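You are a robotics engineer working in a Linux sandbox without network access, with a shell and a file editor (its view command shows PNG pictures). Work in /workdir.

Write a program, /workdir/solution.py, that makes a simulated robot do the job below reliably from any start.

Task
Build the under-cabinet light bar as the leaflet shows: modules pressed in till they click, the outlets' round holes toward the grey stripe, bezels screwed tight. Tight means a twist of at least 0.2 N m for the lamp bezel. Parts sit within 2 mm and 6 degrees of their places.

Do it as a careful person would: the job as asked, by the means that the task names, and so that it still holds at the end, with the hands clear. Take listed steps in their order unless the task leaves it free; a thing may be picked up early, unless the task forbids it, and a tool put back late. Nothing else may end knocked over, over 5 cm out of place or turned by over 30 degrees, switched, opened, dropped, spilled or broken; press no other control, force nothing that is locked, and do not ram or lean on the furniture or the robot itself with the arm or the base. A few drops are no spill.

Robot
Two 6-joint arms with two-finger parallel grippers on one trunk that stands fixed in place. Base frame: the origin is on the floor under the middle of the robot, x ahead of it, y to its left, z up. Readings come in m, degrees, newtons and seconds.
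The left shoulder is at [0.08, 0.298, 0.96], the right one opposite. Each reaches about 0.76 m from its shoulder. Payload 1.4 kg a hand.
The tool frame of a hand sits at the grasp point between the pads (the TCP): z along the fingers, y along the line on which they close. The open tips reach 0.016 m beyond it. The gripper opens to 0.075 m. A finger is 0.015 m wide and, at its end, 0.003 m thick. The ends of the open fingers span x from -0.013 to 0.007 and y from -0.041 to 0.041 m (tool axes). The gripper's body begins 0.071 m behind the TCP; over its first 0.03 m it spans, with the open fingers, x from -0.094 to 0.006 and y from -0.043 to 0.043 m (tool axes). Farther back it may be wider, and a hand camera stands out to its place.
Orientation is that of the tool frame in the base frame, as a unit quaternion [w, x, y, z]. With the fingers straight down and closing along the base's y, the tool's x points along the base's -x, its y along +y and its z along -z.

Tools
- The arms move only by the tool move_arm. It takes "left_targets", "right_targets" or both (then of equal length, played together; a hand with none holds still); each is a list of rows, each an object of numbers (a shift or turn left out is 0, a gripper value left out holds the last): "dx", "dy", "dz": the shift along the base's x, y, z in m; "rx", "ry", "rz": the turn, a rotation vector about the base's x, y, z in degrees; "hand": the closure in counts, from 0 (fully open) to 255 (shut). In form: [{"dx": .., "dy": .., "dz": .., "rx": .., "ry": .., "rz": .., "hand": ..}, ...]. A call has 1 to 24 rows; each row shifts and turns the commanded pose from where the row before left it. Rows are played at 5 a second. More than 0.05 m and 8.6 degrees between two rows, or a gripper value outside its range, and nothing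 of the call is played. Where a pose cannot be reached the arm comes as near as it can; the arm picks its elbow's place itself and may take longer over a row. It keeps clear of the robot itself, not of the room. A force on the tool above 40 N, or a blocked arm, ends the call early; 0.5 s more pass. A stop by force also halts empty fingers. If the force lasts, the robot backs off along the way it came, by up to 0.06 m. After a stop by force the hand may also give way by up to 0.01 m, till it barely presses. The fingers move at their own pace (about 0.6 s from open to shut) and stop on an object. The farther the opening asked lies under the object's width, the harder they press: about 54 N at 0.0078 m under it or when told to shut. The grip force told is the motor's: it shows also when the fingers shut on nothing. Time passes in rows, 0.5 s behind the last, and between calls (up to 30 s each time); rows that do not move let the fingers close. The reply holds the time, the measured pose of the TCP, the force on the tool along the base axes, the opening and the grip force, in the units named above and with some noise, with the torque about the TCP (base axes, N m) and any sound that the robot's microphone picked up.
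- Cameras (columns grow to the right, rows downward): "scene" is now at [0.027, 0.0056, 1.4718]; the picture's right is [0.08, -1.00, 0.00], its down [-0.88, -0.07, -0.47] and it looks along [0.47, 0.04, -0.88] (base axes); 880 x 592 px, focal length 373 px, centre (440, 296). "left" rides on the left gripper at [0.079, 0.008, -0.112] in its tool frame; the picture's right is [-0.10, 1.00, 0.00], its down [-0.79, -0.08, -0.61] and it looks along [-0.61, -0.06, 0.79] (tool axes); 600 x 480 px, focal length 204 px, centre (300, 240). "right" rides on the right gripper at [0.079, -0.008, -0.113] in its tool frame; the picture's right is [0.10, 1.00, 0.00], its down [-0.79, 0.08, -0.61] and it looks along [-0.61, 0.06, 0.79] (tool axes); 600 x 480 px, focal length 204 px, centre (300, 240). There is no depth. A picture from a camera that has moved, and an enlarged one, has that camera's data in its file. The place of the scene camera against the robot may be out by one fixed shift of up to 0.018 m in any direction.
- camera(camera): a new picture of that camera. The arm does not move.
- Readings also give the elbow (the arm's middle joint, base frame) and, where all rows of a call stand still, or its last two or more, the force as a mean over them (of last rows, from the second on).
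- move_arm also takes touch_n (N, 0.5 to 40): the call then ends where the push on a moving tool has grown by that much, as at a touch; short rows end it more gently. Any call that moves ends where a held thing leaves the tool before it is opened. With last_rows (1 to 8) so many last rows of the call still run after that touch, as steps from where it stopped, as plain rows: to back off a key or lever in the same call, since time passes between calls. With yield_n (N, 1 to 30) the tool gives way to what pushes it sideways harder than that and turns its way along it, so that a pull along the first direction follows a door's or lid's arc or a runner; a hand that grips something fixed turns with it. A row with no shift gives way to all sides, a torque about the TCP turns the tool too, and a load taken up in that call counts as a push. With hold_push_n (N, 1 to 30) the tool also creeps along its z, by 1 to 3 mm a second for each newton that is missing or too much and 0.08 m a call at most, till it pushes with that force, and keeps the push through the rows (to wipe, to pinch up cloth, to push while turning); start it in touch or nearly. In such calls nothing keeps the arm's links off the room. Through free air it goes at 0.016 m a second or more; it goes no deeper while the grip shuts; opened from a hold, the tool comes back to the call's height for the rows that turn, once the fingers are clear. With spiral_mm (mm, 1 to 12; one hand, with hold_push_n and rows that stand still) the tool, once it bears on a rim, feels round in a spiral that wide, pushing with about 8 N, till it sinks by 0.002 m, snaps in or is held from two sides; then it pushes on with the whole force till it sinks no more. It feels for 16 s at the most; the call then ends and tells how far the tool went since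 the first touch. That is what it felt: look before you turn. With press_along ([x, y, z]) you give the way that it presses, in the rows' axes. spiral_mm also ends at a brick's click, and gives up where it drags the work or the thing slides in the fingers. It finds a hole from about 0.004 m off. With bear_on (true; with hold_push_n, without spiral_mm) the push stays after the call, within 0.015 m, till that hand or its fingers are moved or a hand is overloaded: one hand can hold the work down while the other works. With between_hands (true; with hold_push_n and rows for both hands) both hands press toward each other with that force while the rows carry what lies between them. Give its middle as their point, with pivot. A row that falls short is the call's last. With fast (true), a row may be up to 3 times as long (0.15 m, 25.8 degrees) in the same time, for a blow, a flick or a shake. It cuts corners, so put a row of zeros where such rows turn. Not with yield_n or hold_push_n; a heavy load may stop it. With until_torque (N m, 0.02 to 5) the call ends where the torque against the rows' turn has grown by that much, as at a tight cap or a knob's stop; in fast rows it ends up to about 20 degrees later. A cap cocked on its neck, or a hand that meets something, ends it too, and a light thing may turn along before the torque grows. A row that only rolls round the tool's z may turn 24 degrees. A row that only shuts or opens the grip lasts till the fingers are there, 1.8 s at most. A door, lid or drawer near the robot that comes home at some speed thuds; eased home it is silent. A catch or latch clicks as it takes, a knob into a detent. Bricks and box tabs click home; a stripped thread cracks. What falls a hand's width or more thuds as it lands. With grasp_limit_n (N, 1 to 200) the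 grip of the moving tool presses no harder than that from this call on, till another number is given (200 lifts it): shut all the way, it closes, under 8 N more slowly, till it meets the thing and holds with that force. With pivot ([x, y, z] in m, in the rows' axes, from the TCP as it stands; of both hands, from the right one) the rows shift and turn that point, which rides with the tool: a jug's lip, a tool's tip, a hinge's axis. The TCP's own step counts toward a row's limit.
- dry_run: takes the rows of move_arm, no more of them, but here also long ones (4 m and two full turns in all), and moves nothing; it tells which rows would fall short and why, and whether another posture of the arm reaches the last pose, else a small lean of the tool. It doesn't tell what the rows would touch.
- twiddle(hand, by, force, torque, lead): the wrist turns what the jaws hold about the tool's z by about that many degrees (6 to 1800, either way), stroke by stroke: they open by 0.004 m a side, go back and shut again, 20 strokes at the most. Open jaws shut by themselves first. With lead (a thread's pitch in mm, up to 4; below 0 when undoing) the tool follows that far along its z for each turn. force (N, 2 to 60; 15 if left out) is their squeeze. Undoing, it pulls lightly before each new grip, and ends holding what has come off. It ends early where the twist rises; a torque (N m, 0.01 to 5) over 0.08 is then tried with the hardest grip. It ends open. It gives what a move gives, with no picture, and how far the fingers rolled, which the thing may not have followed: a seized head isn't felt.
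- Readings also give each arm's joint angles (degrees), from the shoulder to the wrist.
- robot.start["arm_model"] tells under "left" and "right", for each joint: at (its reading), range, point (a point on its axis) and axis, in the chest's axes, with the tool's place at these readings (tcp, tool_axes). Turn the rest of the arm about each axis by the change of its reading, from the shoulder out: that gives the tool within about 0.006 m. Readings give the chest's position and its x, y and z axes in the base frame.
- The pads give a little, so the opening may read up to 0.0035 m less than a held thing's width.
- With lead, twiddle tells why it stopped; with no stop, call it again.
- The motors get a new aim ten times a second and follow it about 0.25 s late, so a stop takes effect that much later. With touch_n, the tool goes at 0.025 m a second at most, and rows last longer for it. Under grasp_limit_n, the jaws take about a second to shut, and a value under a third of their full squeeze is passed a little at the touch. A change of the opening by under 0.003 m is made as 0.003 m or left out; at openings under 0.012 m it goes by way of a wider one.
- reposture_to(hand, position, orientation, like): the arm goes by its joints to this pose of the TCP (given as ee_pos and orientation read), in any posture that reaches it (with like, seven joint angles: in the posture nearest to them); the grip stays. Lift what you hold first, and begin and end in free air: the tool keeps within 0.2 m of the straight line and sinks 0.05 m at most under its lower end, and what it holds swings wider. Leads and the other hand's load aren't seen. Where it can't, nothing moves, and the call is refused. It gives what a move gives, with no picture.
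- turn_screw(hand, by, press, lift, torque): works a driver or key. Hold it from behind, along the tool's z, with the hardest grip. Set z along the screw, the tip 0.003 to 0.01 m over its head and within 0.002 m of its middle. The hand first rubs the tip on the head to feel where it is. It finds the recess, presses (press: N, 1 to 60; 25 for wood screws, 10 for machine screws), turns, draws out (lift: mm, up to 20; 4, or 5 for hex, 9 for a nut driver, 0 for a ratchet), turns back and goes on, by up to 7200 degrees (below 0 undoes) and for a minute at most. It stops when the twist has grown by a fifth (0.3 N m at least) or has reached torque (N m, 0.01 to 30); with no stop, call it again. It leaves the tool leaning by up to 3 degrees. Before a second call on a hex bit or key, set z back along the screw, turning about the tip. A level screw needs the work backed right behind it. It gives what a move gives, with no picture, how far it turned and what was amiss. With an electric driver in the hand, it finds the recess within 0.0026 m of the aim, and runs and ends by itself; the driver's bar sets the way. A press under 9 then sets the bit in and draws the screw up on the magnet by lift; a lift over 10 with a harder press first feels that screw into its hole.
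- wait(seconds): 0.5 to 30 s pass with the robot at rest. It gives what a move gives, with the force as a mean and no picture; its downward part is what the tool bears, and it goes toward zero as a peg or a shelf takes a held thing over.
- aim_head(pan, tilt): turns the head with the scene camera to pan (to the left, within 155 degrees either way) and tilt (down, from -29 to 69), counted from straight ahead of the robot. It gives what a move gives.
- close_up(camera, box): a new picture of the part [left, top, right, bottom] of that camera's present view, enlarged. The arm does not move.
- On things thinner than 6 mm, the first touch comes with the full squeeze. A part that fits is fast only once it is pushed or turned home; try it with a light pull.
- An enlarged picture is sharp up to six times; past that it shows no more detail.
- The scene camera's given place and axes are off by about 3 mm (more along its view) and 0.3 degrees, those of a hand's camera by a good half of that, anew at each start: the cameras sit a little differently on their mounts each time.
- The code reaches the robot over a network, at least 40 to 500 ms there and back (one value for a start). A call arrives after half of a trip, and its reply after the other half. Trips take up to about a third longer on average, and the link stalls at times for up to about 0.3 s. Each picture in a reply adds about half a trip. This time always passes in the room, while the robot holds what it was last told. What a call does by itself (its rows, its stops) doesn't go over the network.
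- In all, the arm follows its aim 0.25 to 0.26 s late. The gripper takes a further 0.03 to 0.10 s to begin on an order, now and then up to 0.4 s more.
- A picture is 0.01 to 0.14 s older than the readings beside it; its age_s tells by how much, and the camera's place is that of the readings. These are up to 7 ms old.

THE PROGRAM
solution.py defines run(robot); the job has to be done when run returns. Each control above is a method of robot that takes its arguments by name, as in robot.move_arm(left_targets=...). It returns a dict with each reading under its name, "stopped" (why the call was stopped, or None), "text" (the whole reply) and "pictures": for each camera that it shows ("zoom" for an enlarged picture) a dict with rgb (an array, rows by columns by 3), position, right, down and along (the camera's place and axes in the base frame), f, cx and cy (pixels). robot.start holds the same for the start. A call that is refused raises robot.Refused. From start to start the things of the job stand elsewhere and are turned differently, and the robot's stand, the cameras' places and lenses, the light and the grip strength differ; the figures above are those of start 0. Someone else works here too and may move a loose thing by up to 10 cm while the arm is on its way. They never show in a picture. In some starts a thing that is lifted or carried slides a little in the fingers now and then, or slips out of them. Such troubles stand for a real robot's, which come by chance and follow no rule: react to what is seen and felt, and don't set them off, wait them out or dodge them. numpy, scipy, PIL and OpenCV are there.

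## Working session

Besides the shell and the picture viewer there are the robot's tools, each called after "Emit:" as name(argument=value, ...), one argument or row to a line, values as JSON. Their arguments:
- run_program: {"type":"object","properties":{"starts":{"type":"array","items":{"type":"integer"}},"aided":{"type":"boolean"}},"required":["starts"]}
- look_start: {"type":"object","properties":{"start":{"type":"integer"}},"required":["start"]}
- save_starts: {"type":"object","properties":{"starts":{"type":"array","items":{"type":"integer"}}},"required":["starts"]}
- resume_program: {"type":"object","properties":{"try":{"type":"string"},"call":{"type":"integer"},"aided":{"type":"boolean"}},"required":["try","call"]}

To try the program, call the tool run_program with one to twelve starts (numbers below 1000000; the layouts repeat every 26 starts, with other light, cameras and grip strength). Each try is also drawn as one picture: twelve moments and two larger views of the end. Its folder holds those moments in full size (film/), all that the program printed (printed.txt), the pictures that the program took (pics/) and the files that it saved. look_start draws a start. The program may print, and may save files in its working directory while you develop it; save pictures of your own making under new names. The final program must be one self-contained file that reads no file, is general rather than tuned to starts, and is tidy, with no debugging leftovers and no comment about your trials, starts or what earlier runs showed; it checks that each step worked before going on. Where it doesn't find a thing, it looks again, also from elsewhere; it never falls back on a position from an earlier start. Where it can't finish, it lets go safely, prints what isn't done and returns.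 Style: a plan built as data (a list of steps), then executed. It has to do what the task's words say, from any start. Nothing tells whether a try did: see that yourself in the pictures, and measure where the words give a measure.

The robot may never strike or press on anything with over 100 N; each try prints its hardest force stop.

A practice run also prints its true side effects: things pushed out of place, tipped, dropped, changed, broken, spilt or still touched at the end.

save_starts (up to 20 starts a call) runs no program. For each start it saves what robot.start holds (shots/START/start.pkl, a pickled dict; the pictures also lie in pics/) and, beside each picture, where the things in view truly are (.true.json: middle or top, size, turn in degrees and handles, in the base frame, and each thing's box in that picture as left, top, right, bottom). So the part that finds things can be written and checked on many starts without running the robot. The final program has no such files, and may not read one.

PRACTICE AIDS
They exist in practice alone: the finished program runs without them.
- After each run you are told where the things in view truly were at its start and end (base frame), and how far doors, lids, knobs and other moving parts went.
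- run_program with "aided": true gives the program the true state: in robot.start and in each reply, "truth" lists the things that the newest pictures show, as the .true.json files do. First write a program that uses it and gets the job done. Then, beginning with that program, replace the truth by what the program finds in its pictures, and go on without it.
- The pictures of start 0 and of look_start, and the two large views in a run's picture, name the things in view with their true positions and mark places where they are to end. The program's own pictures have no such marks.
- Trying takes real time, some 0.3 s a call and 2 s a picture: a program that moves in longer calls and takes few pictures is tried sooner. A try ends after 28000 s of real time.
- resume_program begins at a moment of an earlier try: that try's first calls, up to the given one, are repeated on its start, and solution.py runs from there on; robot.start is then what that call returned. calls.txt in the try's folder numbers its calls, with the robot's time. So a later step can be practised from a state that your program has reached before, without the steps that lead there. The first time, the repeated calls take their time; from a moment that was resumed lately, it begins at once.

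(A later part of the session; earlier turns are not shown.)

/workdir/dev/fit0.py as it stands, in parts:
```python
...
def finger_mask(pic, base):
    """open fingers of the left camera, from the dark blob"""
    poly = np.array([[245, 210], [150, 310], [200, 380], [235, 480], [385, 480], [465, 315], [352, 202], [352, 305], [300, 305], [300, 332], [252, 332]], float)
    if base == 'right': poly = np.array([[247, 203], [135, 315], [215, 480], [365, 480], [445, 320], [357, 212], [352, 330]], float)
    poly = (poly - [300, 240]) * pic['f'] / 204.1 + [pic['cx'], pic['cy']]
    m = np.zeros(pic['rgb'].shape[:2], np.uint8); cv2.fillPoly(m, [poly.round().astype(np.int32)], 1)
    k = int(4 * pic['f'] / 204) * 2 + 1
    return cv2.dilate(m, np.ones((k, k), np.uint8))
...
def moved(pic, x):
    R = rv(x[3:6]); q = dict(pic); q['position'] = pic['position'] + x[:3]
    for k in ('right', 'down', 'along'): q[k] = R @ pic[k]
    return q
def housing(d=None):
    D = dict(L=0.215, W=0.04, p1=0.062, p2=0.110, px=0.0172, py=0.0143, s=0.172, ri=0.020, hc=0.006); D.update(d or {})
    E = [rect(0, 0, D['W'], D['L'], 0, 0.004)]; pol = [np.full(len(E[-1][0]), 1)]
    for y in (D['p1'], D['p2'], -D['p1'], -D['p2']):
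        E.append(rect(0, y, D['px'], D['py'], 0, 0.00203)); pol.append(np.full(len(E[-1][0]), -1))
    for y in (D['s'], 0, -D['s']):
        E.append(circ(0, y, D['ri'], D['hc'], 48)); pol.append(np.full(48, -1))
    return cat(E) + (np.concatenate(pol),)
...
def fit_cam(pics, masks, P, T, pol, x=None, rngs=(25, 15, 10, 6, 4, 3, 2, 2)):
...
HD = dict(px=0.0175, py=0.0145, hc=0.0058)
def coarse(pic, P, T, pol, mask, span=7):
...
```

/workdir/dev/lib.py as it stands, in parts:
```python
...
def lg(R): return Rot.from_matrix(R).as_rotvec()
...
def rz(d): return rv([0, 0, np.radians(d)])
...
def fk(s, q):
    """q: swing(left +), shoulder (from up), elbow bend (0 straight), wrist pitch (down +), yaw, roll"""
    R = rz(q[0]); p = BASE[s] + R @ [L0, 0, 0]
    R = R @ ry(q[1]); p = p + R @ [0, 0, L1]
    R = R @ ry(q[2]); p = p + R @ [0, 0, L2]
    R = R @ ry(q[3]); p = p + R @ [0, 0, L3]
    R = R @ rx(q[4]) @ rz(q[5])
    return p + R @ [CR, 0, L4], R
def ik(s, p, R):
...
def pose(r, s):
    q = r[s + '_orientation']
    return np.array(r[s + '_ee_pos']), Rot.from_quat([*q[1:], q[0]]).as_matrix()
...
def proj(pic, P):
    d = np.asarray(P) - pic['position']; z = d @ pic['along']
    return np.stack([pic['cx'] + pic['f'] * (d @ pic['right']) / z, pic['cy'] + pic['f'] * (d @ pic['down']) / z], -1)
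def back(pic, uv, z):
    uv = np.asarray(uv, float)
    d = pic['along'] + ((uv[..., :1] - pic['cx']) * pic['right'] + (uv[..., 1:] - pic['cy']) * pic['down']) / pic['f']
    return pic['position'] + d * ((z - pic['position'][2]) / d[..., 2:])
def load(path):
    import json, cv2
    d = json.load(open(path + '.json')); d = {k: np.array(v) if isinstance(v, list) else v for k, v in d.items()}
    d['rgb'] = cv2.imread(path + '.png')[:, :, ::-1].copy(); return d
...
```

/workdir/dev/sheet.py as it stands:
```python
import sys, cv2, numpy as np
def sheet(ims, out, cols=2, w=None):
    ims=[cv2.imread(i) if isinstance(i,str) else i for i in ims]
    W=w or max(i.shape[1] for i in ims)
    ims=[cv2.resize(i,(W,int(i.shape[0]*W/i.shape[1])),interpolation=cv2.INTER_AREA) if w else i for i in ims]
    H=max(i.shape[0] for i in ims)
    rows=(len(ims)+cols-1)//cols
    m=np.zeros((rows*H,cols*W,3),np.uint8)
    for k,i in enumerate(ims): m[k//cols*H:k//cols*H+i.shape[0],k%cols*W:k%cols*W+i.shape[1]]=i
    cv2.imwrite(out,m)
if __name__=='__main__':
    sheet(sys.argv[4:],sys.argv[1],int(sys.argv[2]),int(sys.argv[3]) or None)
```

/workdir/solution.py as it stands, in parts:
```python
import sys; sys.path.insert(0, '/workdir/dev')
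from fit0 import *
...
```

View /tmp/a.png

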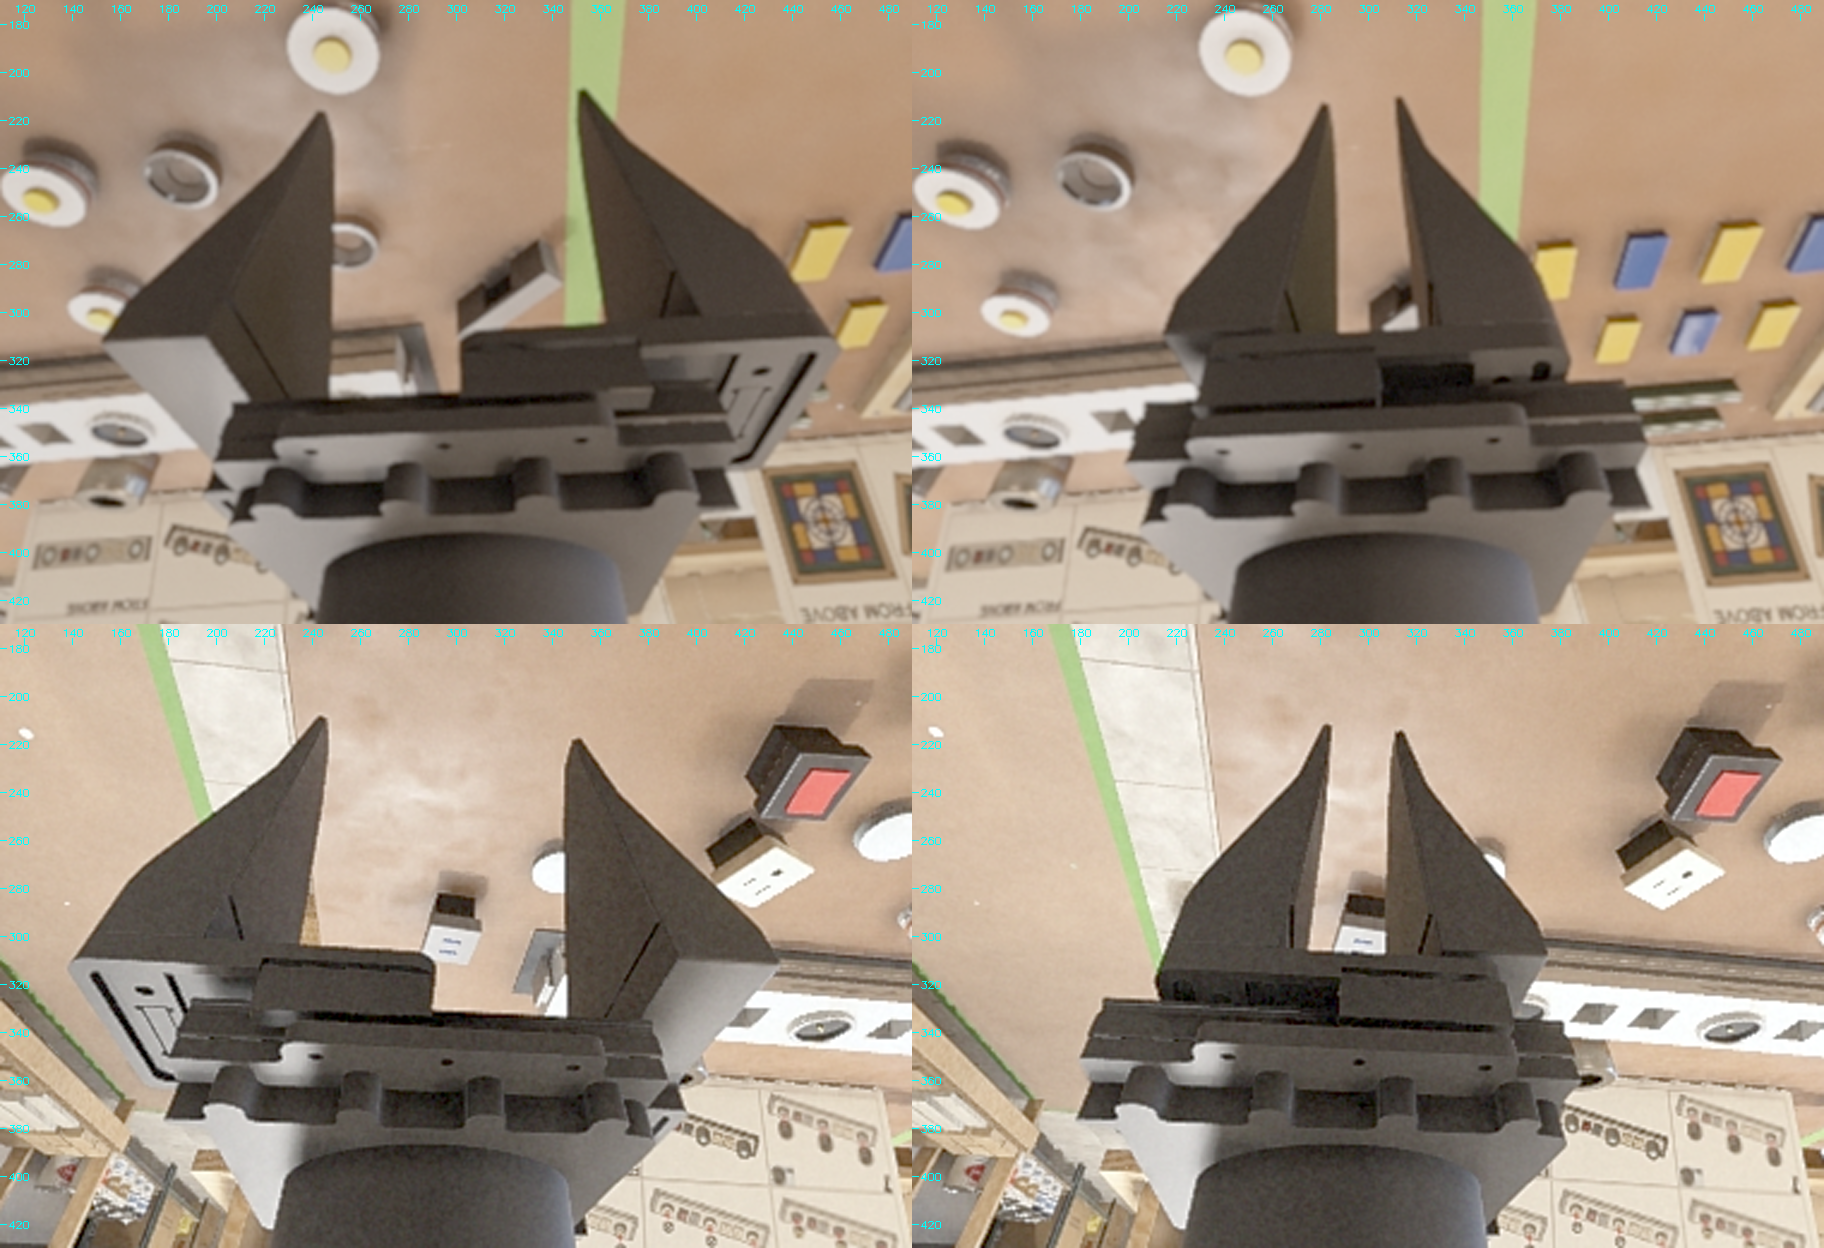

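Emit:
run_program(
  starts=[0],
)

```text
start 0: the program ran to its end; ended at 71 s after 58 calls; force stops 0; side effects: none; picture: runs/008_start0/film.png
truly, at the start (base frame, m): reflector middle [0.64, 0.439, 0.746], turned 83.0 degrees; frosted lens middle [0.233, -0.004, 0.746], turned -53.0 degrees; reflector middle [0.545, 0.397, 0.746], turned 177.0 degrees; frosted lens middle [0.401, 0.008, 0.746], turned 61.0 degrees; reflector middle [0.423, -0.074, 0.746], turned 30.0 degrees; frosted lens middle [0.473, -0.243, 0.746], turned -138.0 degrees; end cover middle [0.666, -0.216, 0.755], turned 18.0 degrees; end cover middle [0.319, 0.384, 0.755], turned -103.0 degrees; lamp module middle [0.428, 0.439, 0.75], turned 69.0 degrees; lamp bezel middle [0.645, 0.313, 0.759], turned -62.0 degrees; lamp module middle [0.445, 0.112, 0.75], turned 93.0 degrees; lamp bezel middle [0.359, 0.244, 0.759], turned 144.0 degrees; lamp module middle [0.641, 0.231, 0.75], turned 41.0 degrees; lamp bezel middle [0.645, 0.058, 0.759], turned -21.0 degrees; outlet module middle [0.569, -0.187, 0.756], turned -15.0 degrees; outlet module middle [0.433, -0.147, 0.756], turned -127.0 degrees
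truly, at the end (base frame, m): reflector middle [0.64, 0.439, 0.746], turned 83.0 degrees; frosted lens middle [0.233, -0.004, 0.746], turned -53.0 degrees; reflector middle [0.545, 0.397, 0.746], turned 177.0 degrees; frosted lens middle [0.401, 0.008, 0.746], turned 61.0 degrees; reflector middle [0.423, -0.074, 0.746], turned 30.0 degrees; frosted lens middle [0.473, -0.243, 0.746], turned -138.0 degrees; end cover middle [0.666, -0.216, 0.755], turned 18.0 degrees; end cover middle [0.319, 0.384, 0.755], turned -103.0 degrees; lamp module middle [0.428, 0.439, 0.75], turned 69.0 degrees; lamp bezel middle [0.645, 0.313, 0.759], turned -62.0 degrees; lamp module middle [0.445, 0.112, 0.75], turned 93.0 degrees; lamp bezel middle [0.359, 0.244, 0.759], turned 144.0 degrees; lamp module middle [0.641, 0.231, 0.75], turned 41.0 degrees; lamp bezel middle [0.645, 0.058, 0.759], turned -21.0 degrees; outlet module middle [0.569, -0.187, 0.756], turned -15.0 degrees; outlet module middle [0.433, -0.147, 0.756], turned -127.0 degrees
cover (array([ 15.4948,  20.6285, 106.3703,  53.0012,  -0.    ,  15.4948]), np.float64(0.20673276762691944))
cover (array([ 20.4477,  12.2992, 116.4662,  45.3957,  -8.1324, -54.1369]), np.float64(0.24425375586031395))
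cover (array([ 18.0818,  12.585 , 115.8251,  53.7473,  14.8476,  98.363 ]), np.float64(0.24180555499891493))
bezel (array([-7.911 , 35.5411, 76.7142, 67.7448, -0.    , -7.911 ]), np.float64(0.11135113762354659))
bezel (array([-11.777 ,   5.72  , 122.7961,  26.9476,  -4.9483, -10.7003]), np.float64(0.26886670261277285))
lamp (array([-22.7195,  56.0558,  44.7109,  79.2333,  -0.    , -22.7195]), np.float64(0.03877535531586984))
lamp (array([-27.8762,  27.551 ,  97.0429,  26.6183,  -8.8287, -15.6062]), np.float64(0.17418603082113338))
usb (array([47.9391, 47.6859, 61.1497, 71.1645, -0.    , 17.9391]), np.float64(0.0717290976278952))
usb (array([ 52.8324,  19.9819, 109.8675,  20.7741,   6.3758,  11.1595]), np.float64(0.2194737495463367))
lens (array([39.4332, 69.4763, 21.9454, 88.5783, -0.    , 19.4332]), np.float64(0.009432226463475635))
lens (array([45.2468, 31.7374, 93.2316, 22.684 , 14.1606, 21.1206]), np.float64(0.16152511068019948))
reflector (array([28.7217, 60.1229, 40.2037, 79.6734, -0.    , 18.7217]), np.float64(0.031428343028406636))
reflector (array([34.4001, 28.3322, 96.7236, 27.2095, 11.9204, 21.4473]), np.float64(0.17311056496958538))
outlet (array([20.6255, 50.5918, 55.8298, 73.5784, -0.    , 10.6255]), np.float64(0.06002954745907185))
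outlet (array([ 23.8337,  22.025 , 103.9539,  24.7459,   6.8663,  12.0383]), np.float64(0.19809622951981126))
rail (array([ 22.4892,  57.4189,  39.8466,  74.5443, -12.6099, -56.6044]), np.float64(0.030878168152183694))
switch (array([25.7   , 78.3577,  0.    , 66.7757,  3.2657,  4.6742]), np.float64(-0.01986188115823706))
cover (array([ 7.6653, 64.9151, 30.7349, 49.3724, -1.3389, -1.9128]), np.float64(0.018446299566310387))
```

```bash
cd /workdir; cat > /tmp/m.py <<'EOF'
import sys; sys.path.insert(0,'/workdir/dev')
from fit0 import *
import pickle
from sheet import sheet
log=pickle.load(open(f'runs/008_start0/log.pkl','rb'))
ims=[]
for k,(tag,r,pic,(s,cp,cR)) in enumerate(log):
    if tag.endswith('z'):
        im=(255*(pic['rgb']/255.)**0.75).astype(np.uint8)[::-1,::-1,::-1].copy(); cv2.putText(im,str(k),(5,25),0,0.8,(0,255,255),2); ims.append(im)
sheet(ims[:9],'/tmp/a.png',3); sheet(ims[9:],'/tmp/b.png',3)
EOF
python3 /tmp/m.py
```

```text
(no output)
```

View /tmp/a.png

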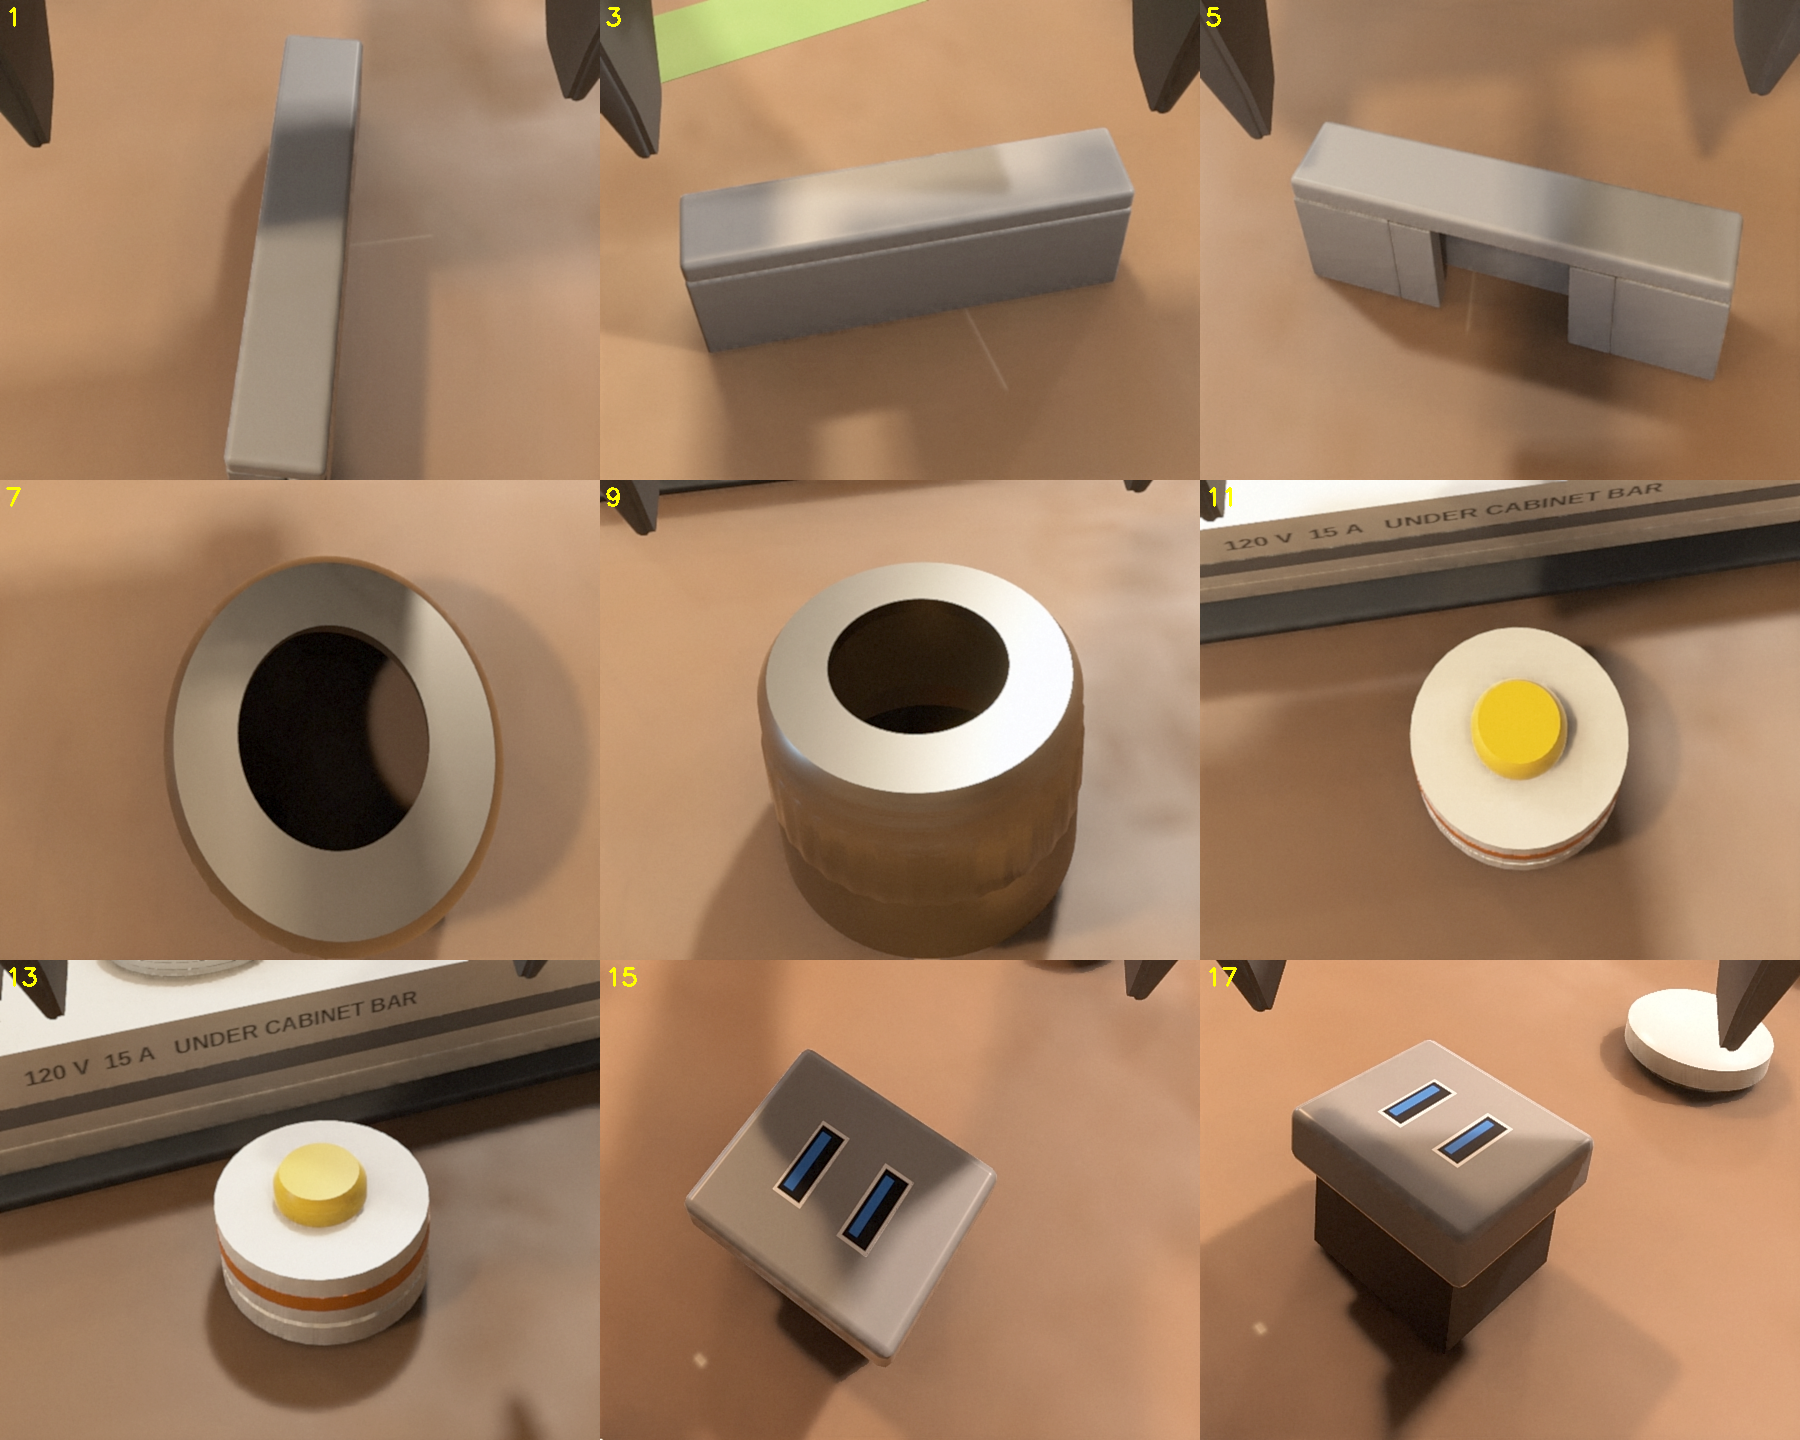

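View /tmp/b.png

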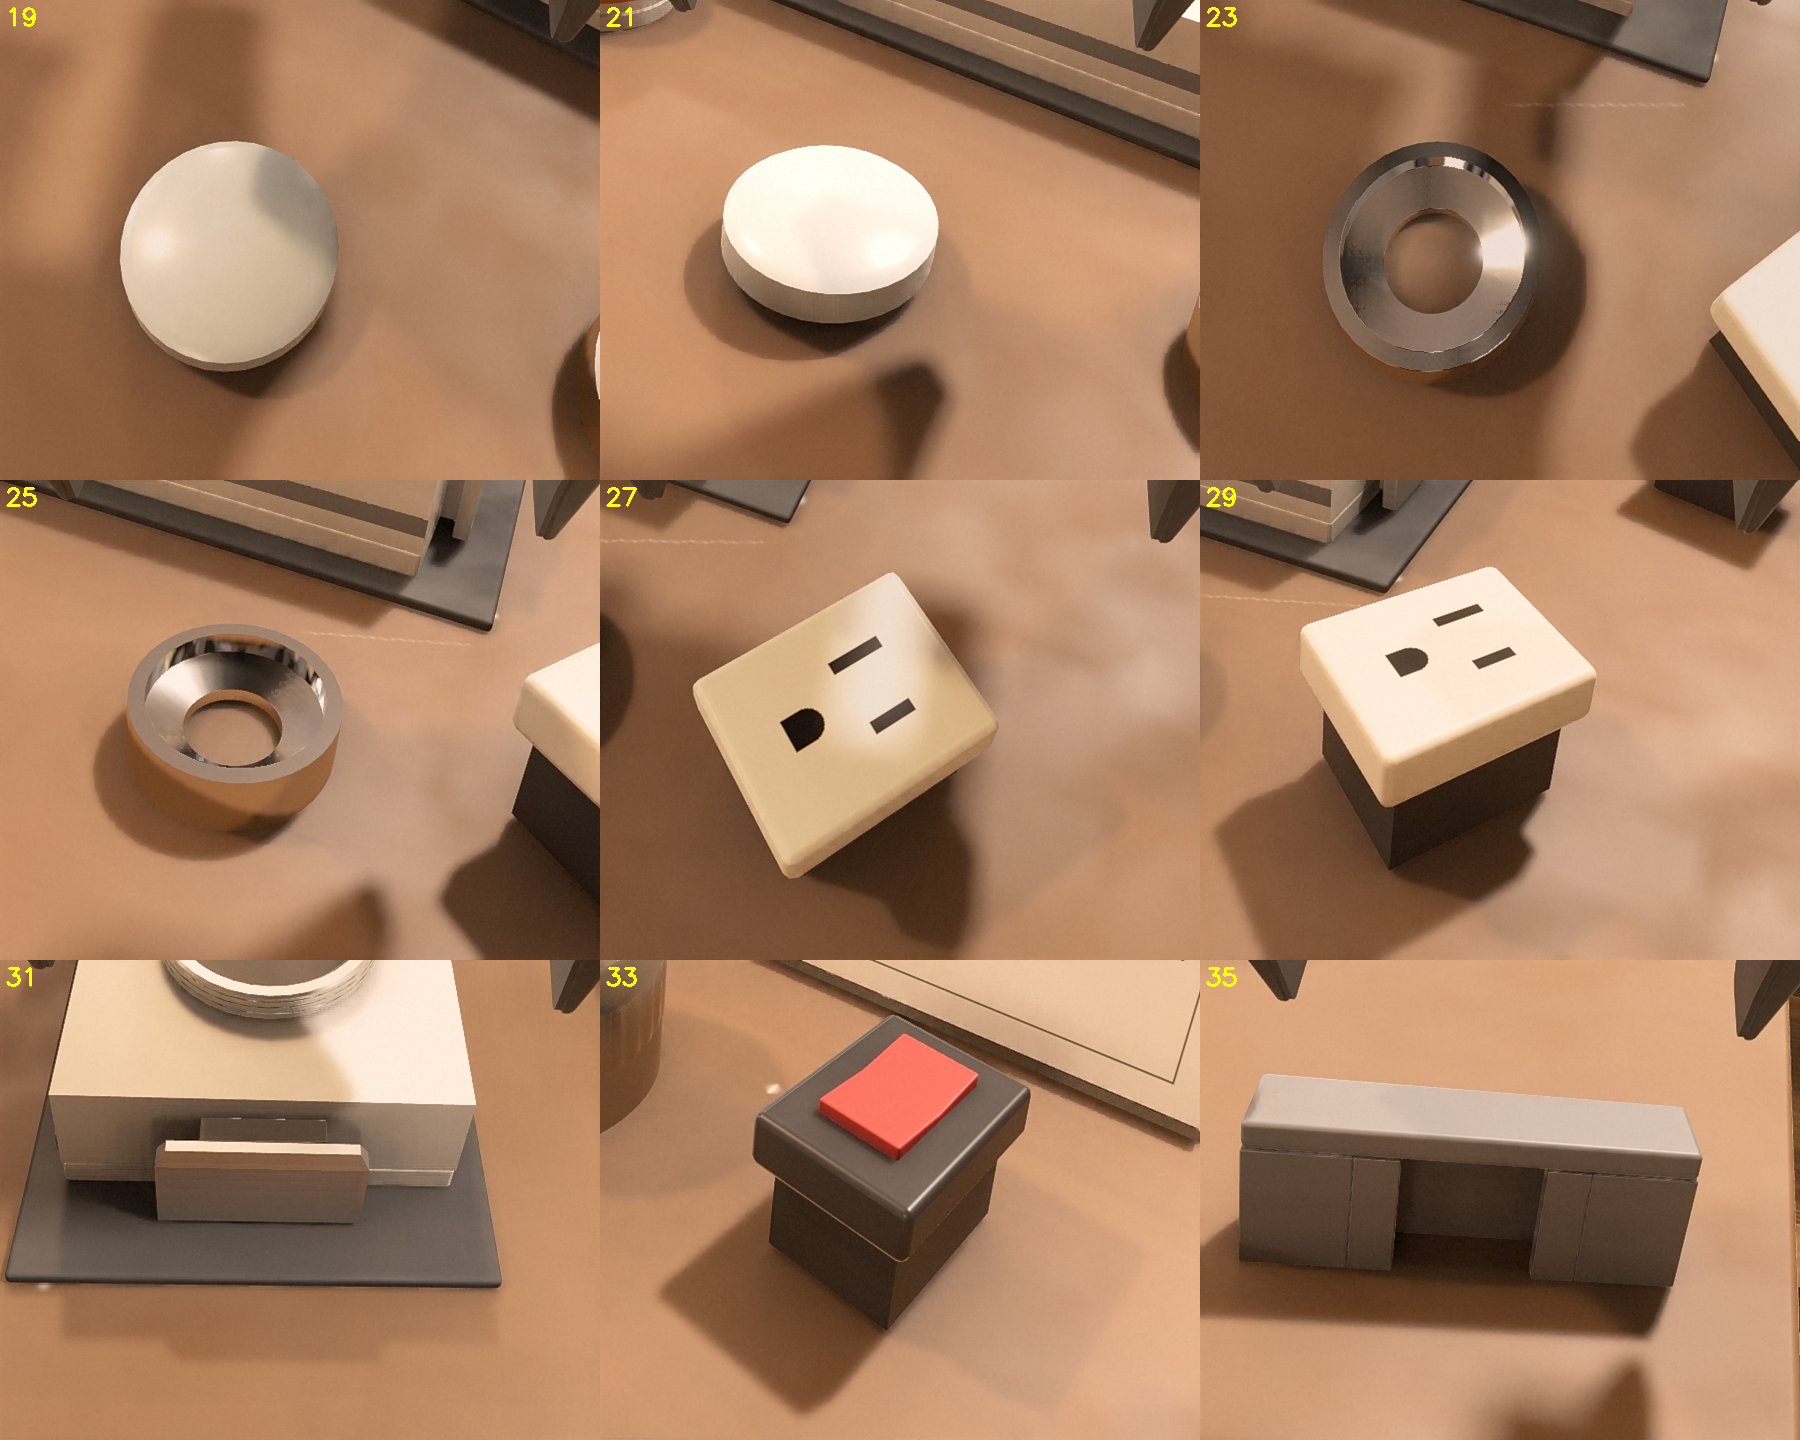

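```bash
cd /workdir; cat > /tmp/m.py <<'EOF'
import sys; sys.path.insert(0,'/workdir/dev')
from fit0 import *
import pickle
from sheet import sheet
from scipy.optimize import least_squares
log=pickle.load(open(f'runs/008_start0/log.pkl','rb'))
P,T,pol=housing(HD); P=P+[0.5248,0.1144,0.772]
OFF={'left':[-0.44,0.16+0.3,-1.81+2.2,-1.07-0.2,-1.46,1.47],'right':[0.99,-3.06+1.5,1.62-0.7,2.4,2.76,-3.68]}
cams={}
for k in range(0,36,2):
    tag,r,pic,(s,cp,cR)=log[k]; mk=finger_mask(pic,s)
    p,R=pose(r,s); q=ik(s,p,R)[0]; p2,R2=fk(s,q+OFF[s]); x0=np.r_[p2+R2@R.T@(pic['position']-p)-pic['position'],lg(R2@R.T)]
    x=coarse(pic,P,T,pol,mk); x,M,res=fit_cam([pic],[mk],P,T,pol,x,rngs=(10,6,4,3,2,2))
    good=M[0][0].sum()>200 and M[0][0].sum()>0.93*M[0][3].sum()
    print(k,tag,M[0][0].sum(),M[0][3].sum(),np.degrees(x[3:]-x0[3:]).round(2),good)
    cams[k+1]=moved(log[k+1][2],x if good else x0)
pickle.dump(cams,open('/tmp/cams.pkl','wb'))
EOF
python3 /tmp/m.py; cat > /tmp/n.py <<'EOF'
import sys; sys.path.insert(0,'/workdir/dev')
from fit0 import *
import pickle
from scipy.optimize import least_squares
cams=pickle.load(open('/tmp/cams.pkl','rb'))
order=list(range(1,36,2))
def px(k,x,y):
    i=order.index(k)%9; return np.array([600-(x-600*(i%3)),480-(y-480*(i//3))],float)
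def solve(name,k,pts,d0,c0):
    pic=cams[k]; names=list(d0)
    def res(z):
        d=dict(zip(names,z[4:])); R=rz(z[3])
        return np.concatenate([proj(pic,z[:3]+R@(np.array(eval(e,{},d),float)/1000))-px(k,x,y) for e,x,y in pts])
    best=min((least_squares(res,np.r_[c0,a,list(d0.values())],x_scale='jac') for a in range(0,360,60)),key=lambda s:s.cost)
    print(name,k,best.x[:4].round(4),dict(zip(names,best.x[4:].round(2).tolist())),'rms',np.sqrt((best.fun**2).mean()).round(2)); return best.x
# outlet, x towards the round hole, origin at the foot; cap 42 x 35, top at 32
z=solve('outlet',29,[('(bx,-by,0)',1322,753),('(bx,by,0)',1391,868),('(-bx,by,0)',1551,789),('(20.7,17.2,h)',1389,806),('(-20.7,17.2,h)',1591,716),('(20.7,-17.2,h)',1301,668),('(20.5,-17,31.5)',1303,629),('(-20.5,-17,31.5)',1493,568),('(-20.5,17,31.5)',1595,673),('(20.5,17,31.5)',1386,759)],dict(bx=17,by=14,h=22),[0.433,-0.147,0.74])
def ontop(k,z,h,pts): return [((rz(z[3]).T@(back(cams[k],px(k,x,y),z[2]+h)-z[:3]))[:2]*1000).round(1).tolist() for x,y in pts]
print(ontop(29,z,0.032,[(1386,656),(1400,677),(1428,659),(1432,616),(1478,604),(1483,611),(1437,627),(1472,658),(1510,647),(1516,656),(1478,669)]))
z=solve('usb',17,[('(bx,-by,0)',1315,1241),('(bx,by,0)',1449,1351),('(-bx,by,0)',1547,1261),('(17.2,20.7,h)',1460,1287),('(-17.2,20.7,h)',1588,1182),('(17.2,-20.7,h)',1293,1153),('(17,-20.5,31.5)',1294,1113),('(-17,-20.5,31.5)',1429,1040),('(-17,20.5,31.5)',1591,1140),('(17,20.5,31.5)',1462,1233)],dict(bx=14,by=17,h=22),[0.3,0,0.74])
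print(ontop(17,z,0.032,[(1380,1111),(1436,1079),(1455,1093),(1399,1126),(1434,1149),(1490,1113),(1512,1128),(1458,1166)]))
z=solve('switch',33,[('(bx,-by,0)',769,1244),('(bx,by,0)',887,1329),('(-bx,by,0)',987,1214),('(20.7,17.2,h)',904,1262),('(-20.7,17.2,h)',1025,1131),('(20.7,-17.2,h)',753,1162),('(20.5,-17,31.5)',757,1117),('(-20.5,-17,31.5)',894,1016),('(-20.5,17,31.5)',1029,1092),('(20.5,17,31.5)',906,1214),('(rx,-ry,32)',821,1113),('(rx,ry,32)',899,1159),('(rx,-ry,rz)',821,1102),('(rx,ry,rz)',899,1148),('(-rx,-ry,r2)',904,1033),('(-rx,ry,r2)',978,1072)],dict(bx=17,by=14,h=22,rx=12,ry=9,rz=34,r2=34),[0.645,-0.025,0.74])
z=solve('cover',35,[('(8,-40,0)',1240,1260),('(8,40,0)',1672,1286),('(7.7,-39.7,29.7)',1243,1114),('(7.7,39.7,29.7)',1700,1152),('(-7.7,-39.7,29.7)',1263,1075),('(-7.7,39.7,29.7)',1684,1109),('(8,-s,0)',1394,1269),('(8,s,0)',1531,1279),('(8,-s,h)',1399,1160),('(8,s,h)',1545,1171),('(8,-w,0)',1349,1267),('(8,w,0)',1571,1281),('(b,-1,0)',1460,1235)],dict(s=12,h=24,w=20,b=0),[0.666,-0.216,0.74])
z=solve('rail',31,[('(0,-40,0)',49,1094),('(0,40,0)',475,1104),('(0,-40,-H)',66,1178),('(0,40,-H)',452,1186),('(0,-n,-t)',203,1118),('(0,n,-t)',326,1121),('(a,-c,-t)',166,1140),('(a,c,-t)',360,1145),('(b,-c,-t)',165,1148),('(b,c,-t)',360,1153),('(e,-w,-u)',157,1164),('(e,w,-u)',368,1168),('(e,-w,-l)',159,1219),('(e,w,-l)',362,1224)],dict(H=30,n=12,t=6,a=5,b=7,c=18,e=8,w=20,u=9,l=28),[0.525,-0.1,0.772])
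# round things: rims given by points on them
def rims(name,k,R0,c0,z0,rings):
    pic=cams[k]; names=list(z0)
    def res(z):
        d=dict(zip(names,z[3:])); o=[]
        for (re,ze),pts in rings:
            for x,y in pts: o.append((np.linalg.norm(back(pic,px(k,x,y),z[2]+eval(ze,{},d)/1000)[:2]-z[:2])*1000-eval(re,{},d)))
        return np.r_[o,0.01*(z[3:]-list(z0.values()))]
    s=least_squares(res,np.r_[c0,list(z0.values())],x_scale='jac'); print(name,k,s.x[:3].round(4),dict(zip(names,s.x[3:].round(2).tolist())),abs(s.fun).max().round(2))
rims('lamp',13,19.5,[0.445,0.112,0.756],dict(rl=7,hl=5,rb=8,a=-3,b=-7,c=-16),[(('19.5','0'),[(215,1203),(429,1197),(320,1120),(322,1280)]),(('rl','hl'),[(279,1173),(361,1171),(320,1143),(321,1200)]),(('rb','0'),[(321,1226),(280,1208),(362,1205)]),(('19.5','a'),[(322,1296)]),(('19.5','b'),[(322,1311)]),(('19.5','c'),[(324,1345)])])
rims('lens',21,19.5,[0.401,0.008,0.75],dict(a=-7),[(('19.5','0'),[(723,215),(938,226),(828,145),(832,294)]),(('19.5','a'),[(832,323)])])
rims('reflector',25,19,[0.423,-0.074,0.751],dict(ri=16,a=-11,b=-4,rh=9,hh=-9),[(('19','0'),[(127,703),(343,707),(235,624),(236,782)]),(('ri','0'),[(143,699),(327,703),(235,633),(236,767)]),(('19','a'),[(236,830)]),(('ri','b'),[(237,652)]),(('rh','hh'),[(183,725),(283,727),(234,689),(233,765)])])
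rims('bezel',9,28,[0.359,0.244,0.779],dict(rt=26,ri=15),[(('rt','0'),[(767,672),(1073,675),(920,562),(918,794)]),(('ri','0'),[(828,668),(1009,665),(920,599),(918,734)]),(('28','-39'),[(930,958),(810,900),(1050,893)])])
EOF
python3 /tmp/n.py
```

```text
0 cover 373 377 [-0.77  0.26 -0.25] True
2 cover 64 64 [-0.59 -0.64  0.14] False
4 cover 125 128 [-0.64 -0.14  0.26] False
6 bezel 428 430 [-0.2   0.07  0.36] True
8 bezel 446 454 [0.15 0.61 0.99] True
10 lamp 457 458 [0.52 0.11 0.42] True
12 lamp 482 484 [0.2  0.54 0.6 ] True
14 usb 71 71 [ 0.31 -1.53 -0.48] False
16 usb 161 165 [ 0.35 -0.38 -0.88] False
18 lens 144 144 [ 0.46 -1.23 -0.51] False
20 lens 260 274 [ 0.32 -0.51 -0.64] True
22 reflector 383 386 [ 0.3  -0.72 -0.77] True
24 reflector 422 433 [ 0.2  -0.1  -0.98] True
26 outlet 408 417 [ 0.2  -0.85 -0.68] True
28 outlet 524 538 [ 0.52 -0.38 -0.43] True
30 rail 195 195 [ 0.07 -1.15 -0.48] False
32 switch 234 234 [ 0.36  0.59 -0.5 ] True
34 cover 0 0 [ 4.51 -1.2  -2.63] False
outlet 29 [  0.4372  -0.1504   0.736  142.4548] {'bx': 17.34, 'by': 14.25, 'h': 21.32} rms 2.11
[[11.2, -3.0], [11.3, 2.6], [4.9, 1.0], [-1.2, -8.6], [-10.9, -7.7], [-10.7, -5.5], [-0.6, -5.5], [-2.2, 4.4], [-9.9, 5.2], [-9.5, 7.6], [-1.7, 7.2]]
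usb 17 [  0.2896  -0.0078   0.7435 187.8493] {'bx': 14.1, 'by': 17.6, 'h': 21.31} rms 2.33
[[6.6, -9.9], [-7.7, -9.7], [-7.3, -4.3], [6.9, -4.6], [6.6, 3.8], [-7.9, 4.0], [-7.7, 9.5], [6.6, 9.4]]
switch 33 [  0.6542  -0.0355   0.7322 172.4178] {'bx': 17.26, 'by': 14.28, 'h': 21.29, 'rx': 12.52, 'ry': 8.9, 'rz': 34.69, 'r2': 35.78} rms 1.63
cover 35 [  0.6547  -0.2158   0.7502 199.0242] {'s': 12.72, 'h': 24.44, 'w': 20.53, 'b': -1.35} rms 2.58
rail 31 [  0.5106  -0.1032   0.7826 269.8064] {'H': 29.14, 'n': 11.82, 't': 6.64, 'a': 5.03, 'b': 6.73, 'c': 18.24, 'e': -171.74, 'w': 56.77, 'u': 306.36, 'l': 363.85} rms 0.78
lamp 13 [0.446  0.1068 0.7549] {'rl': 7.28, 'hl': 4.89, 'rb': 8.24, 'a': -3.66, 'b': -7.13, 'c': -15.26} 0.18
lens 21 [0.4032 0.0028 0.7489] {'a': -6.14} 0.12
reflector 25 [ 0.4195 -0.079   0.7534] {'ri': 16.2, 'a': -10.95, 'b': -4.82, 'rh': 9.02, 'hh': -7.44} 0.28
bezel 9 [0.3555 0.2377 0.7818] {'rt': 26.33, 'ri': 15.6} 0.4
```

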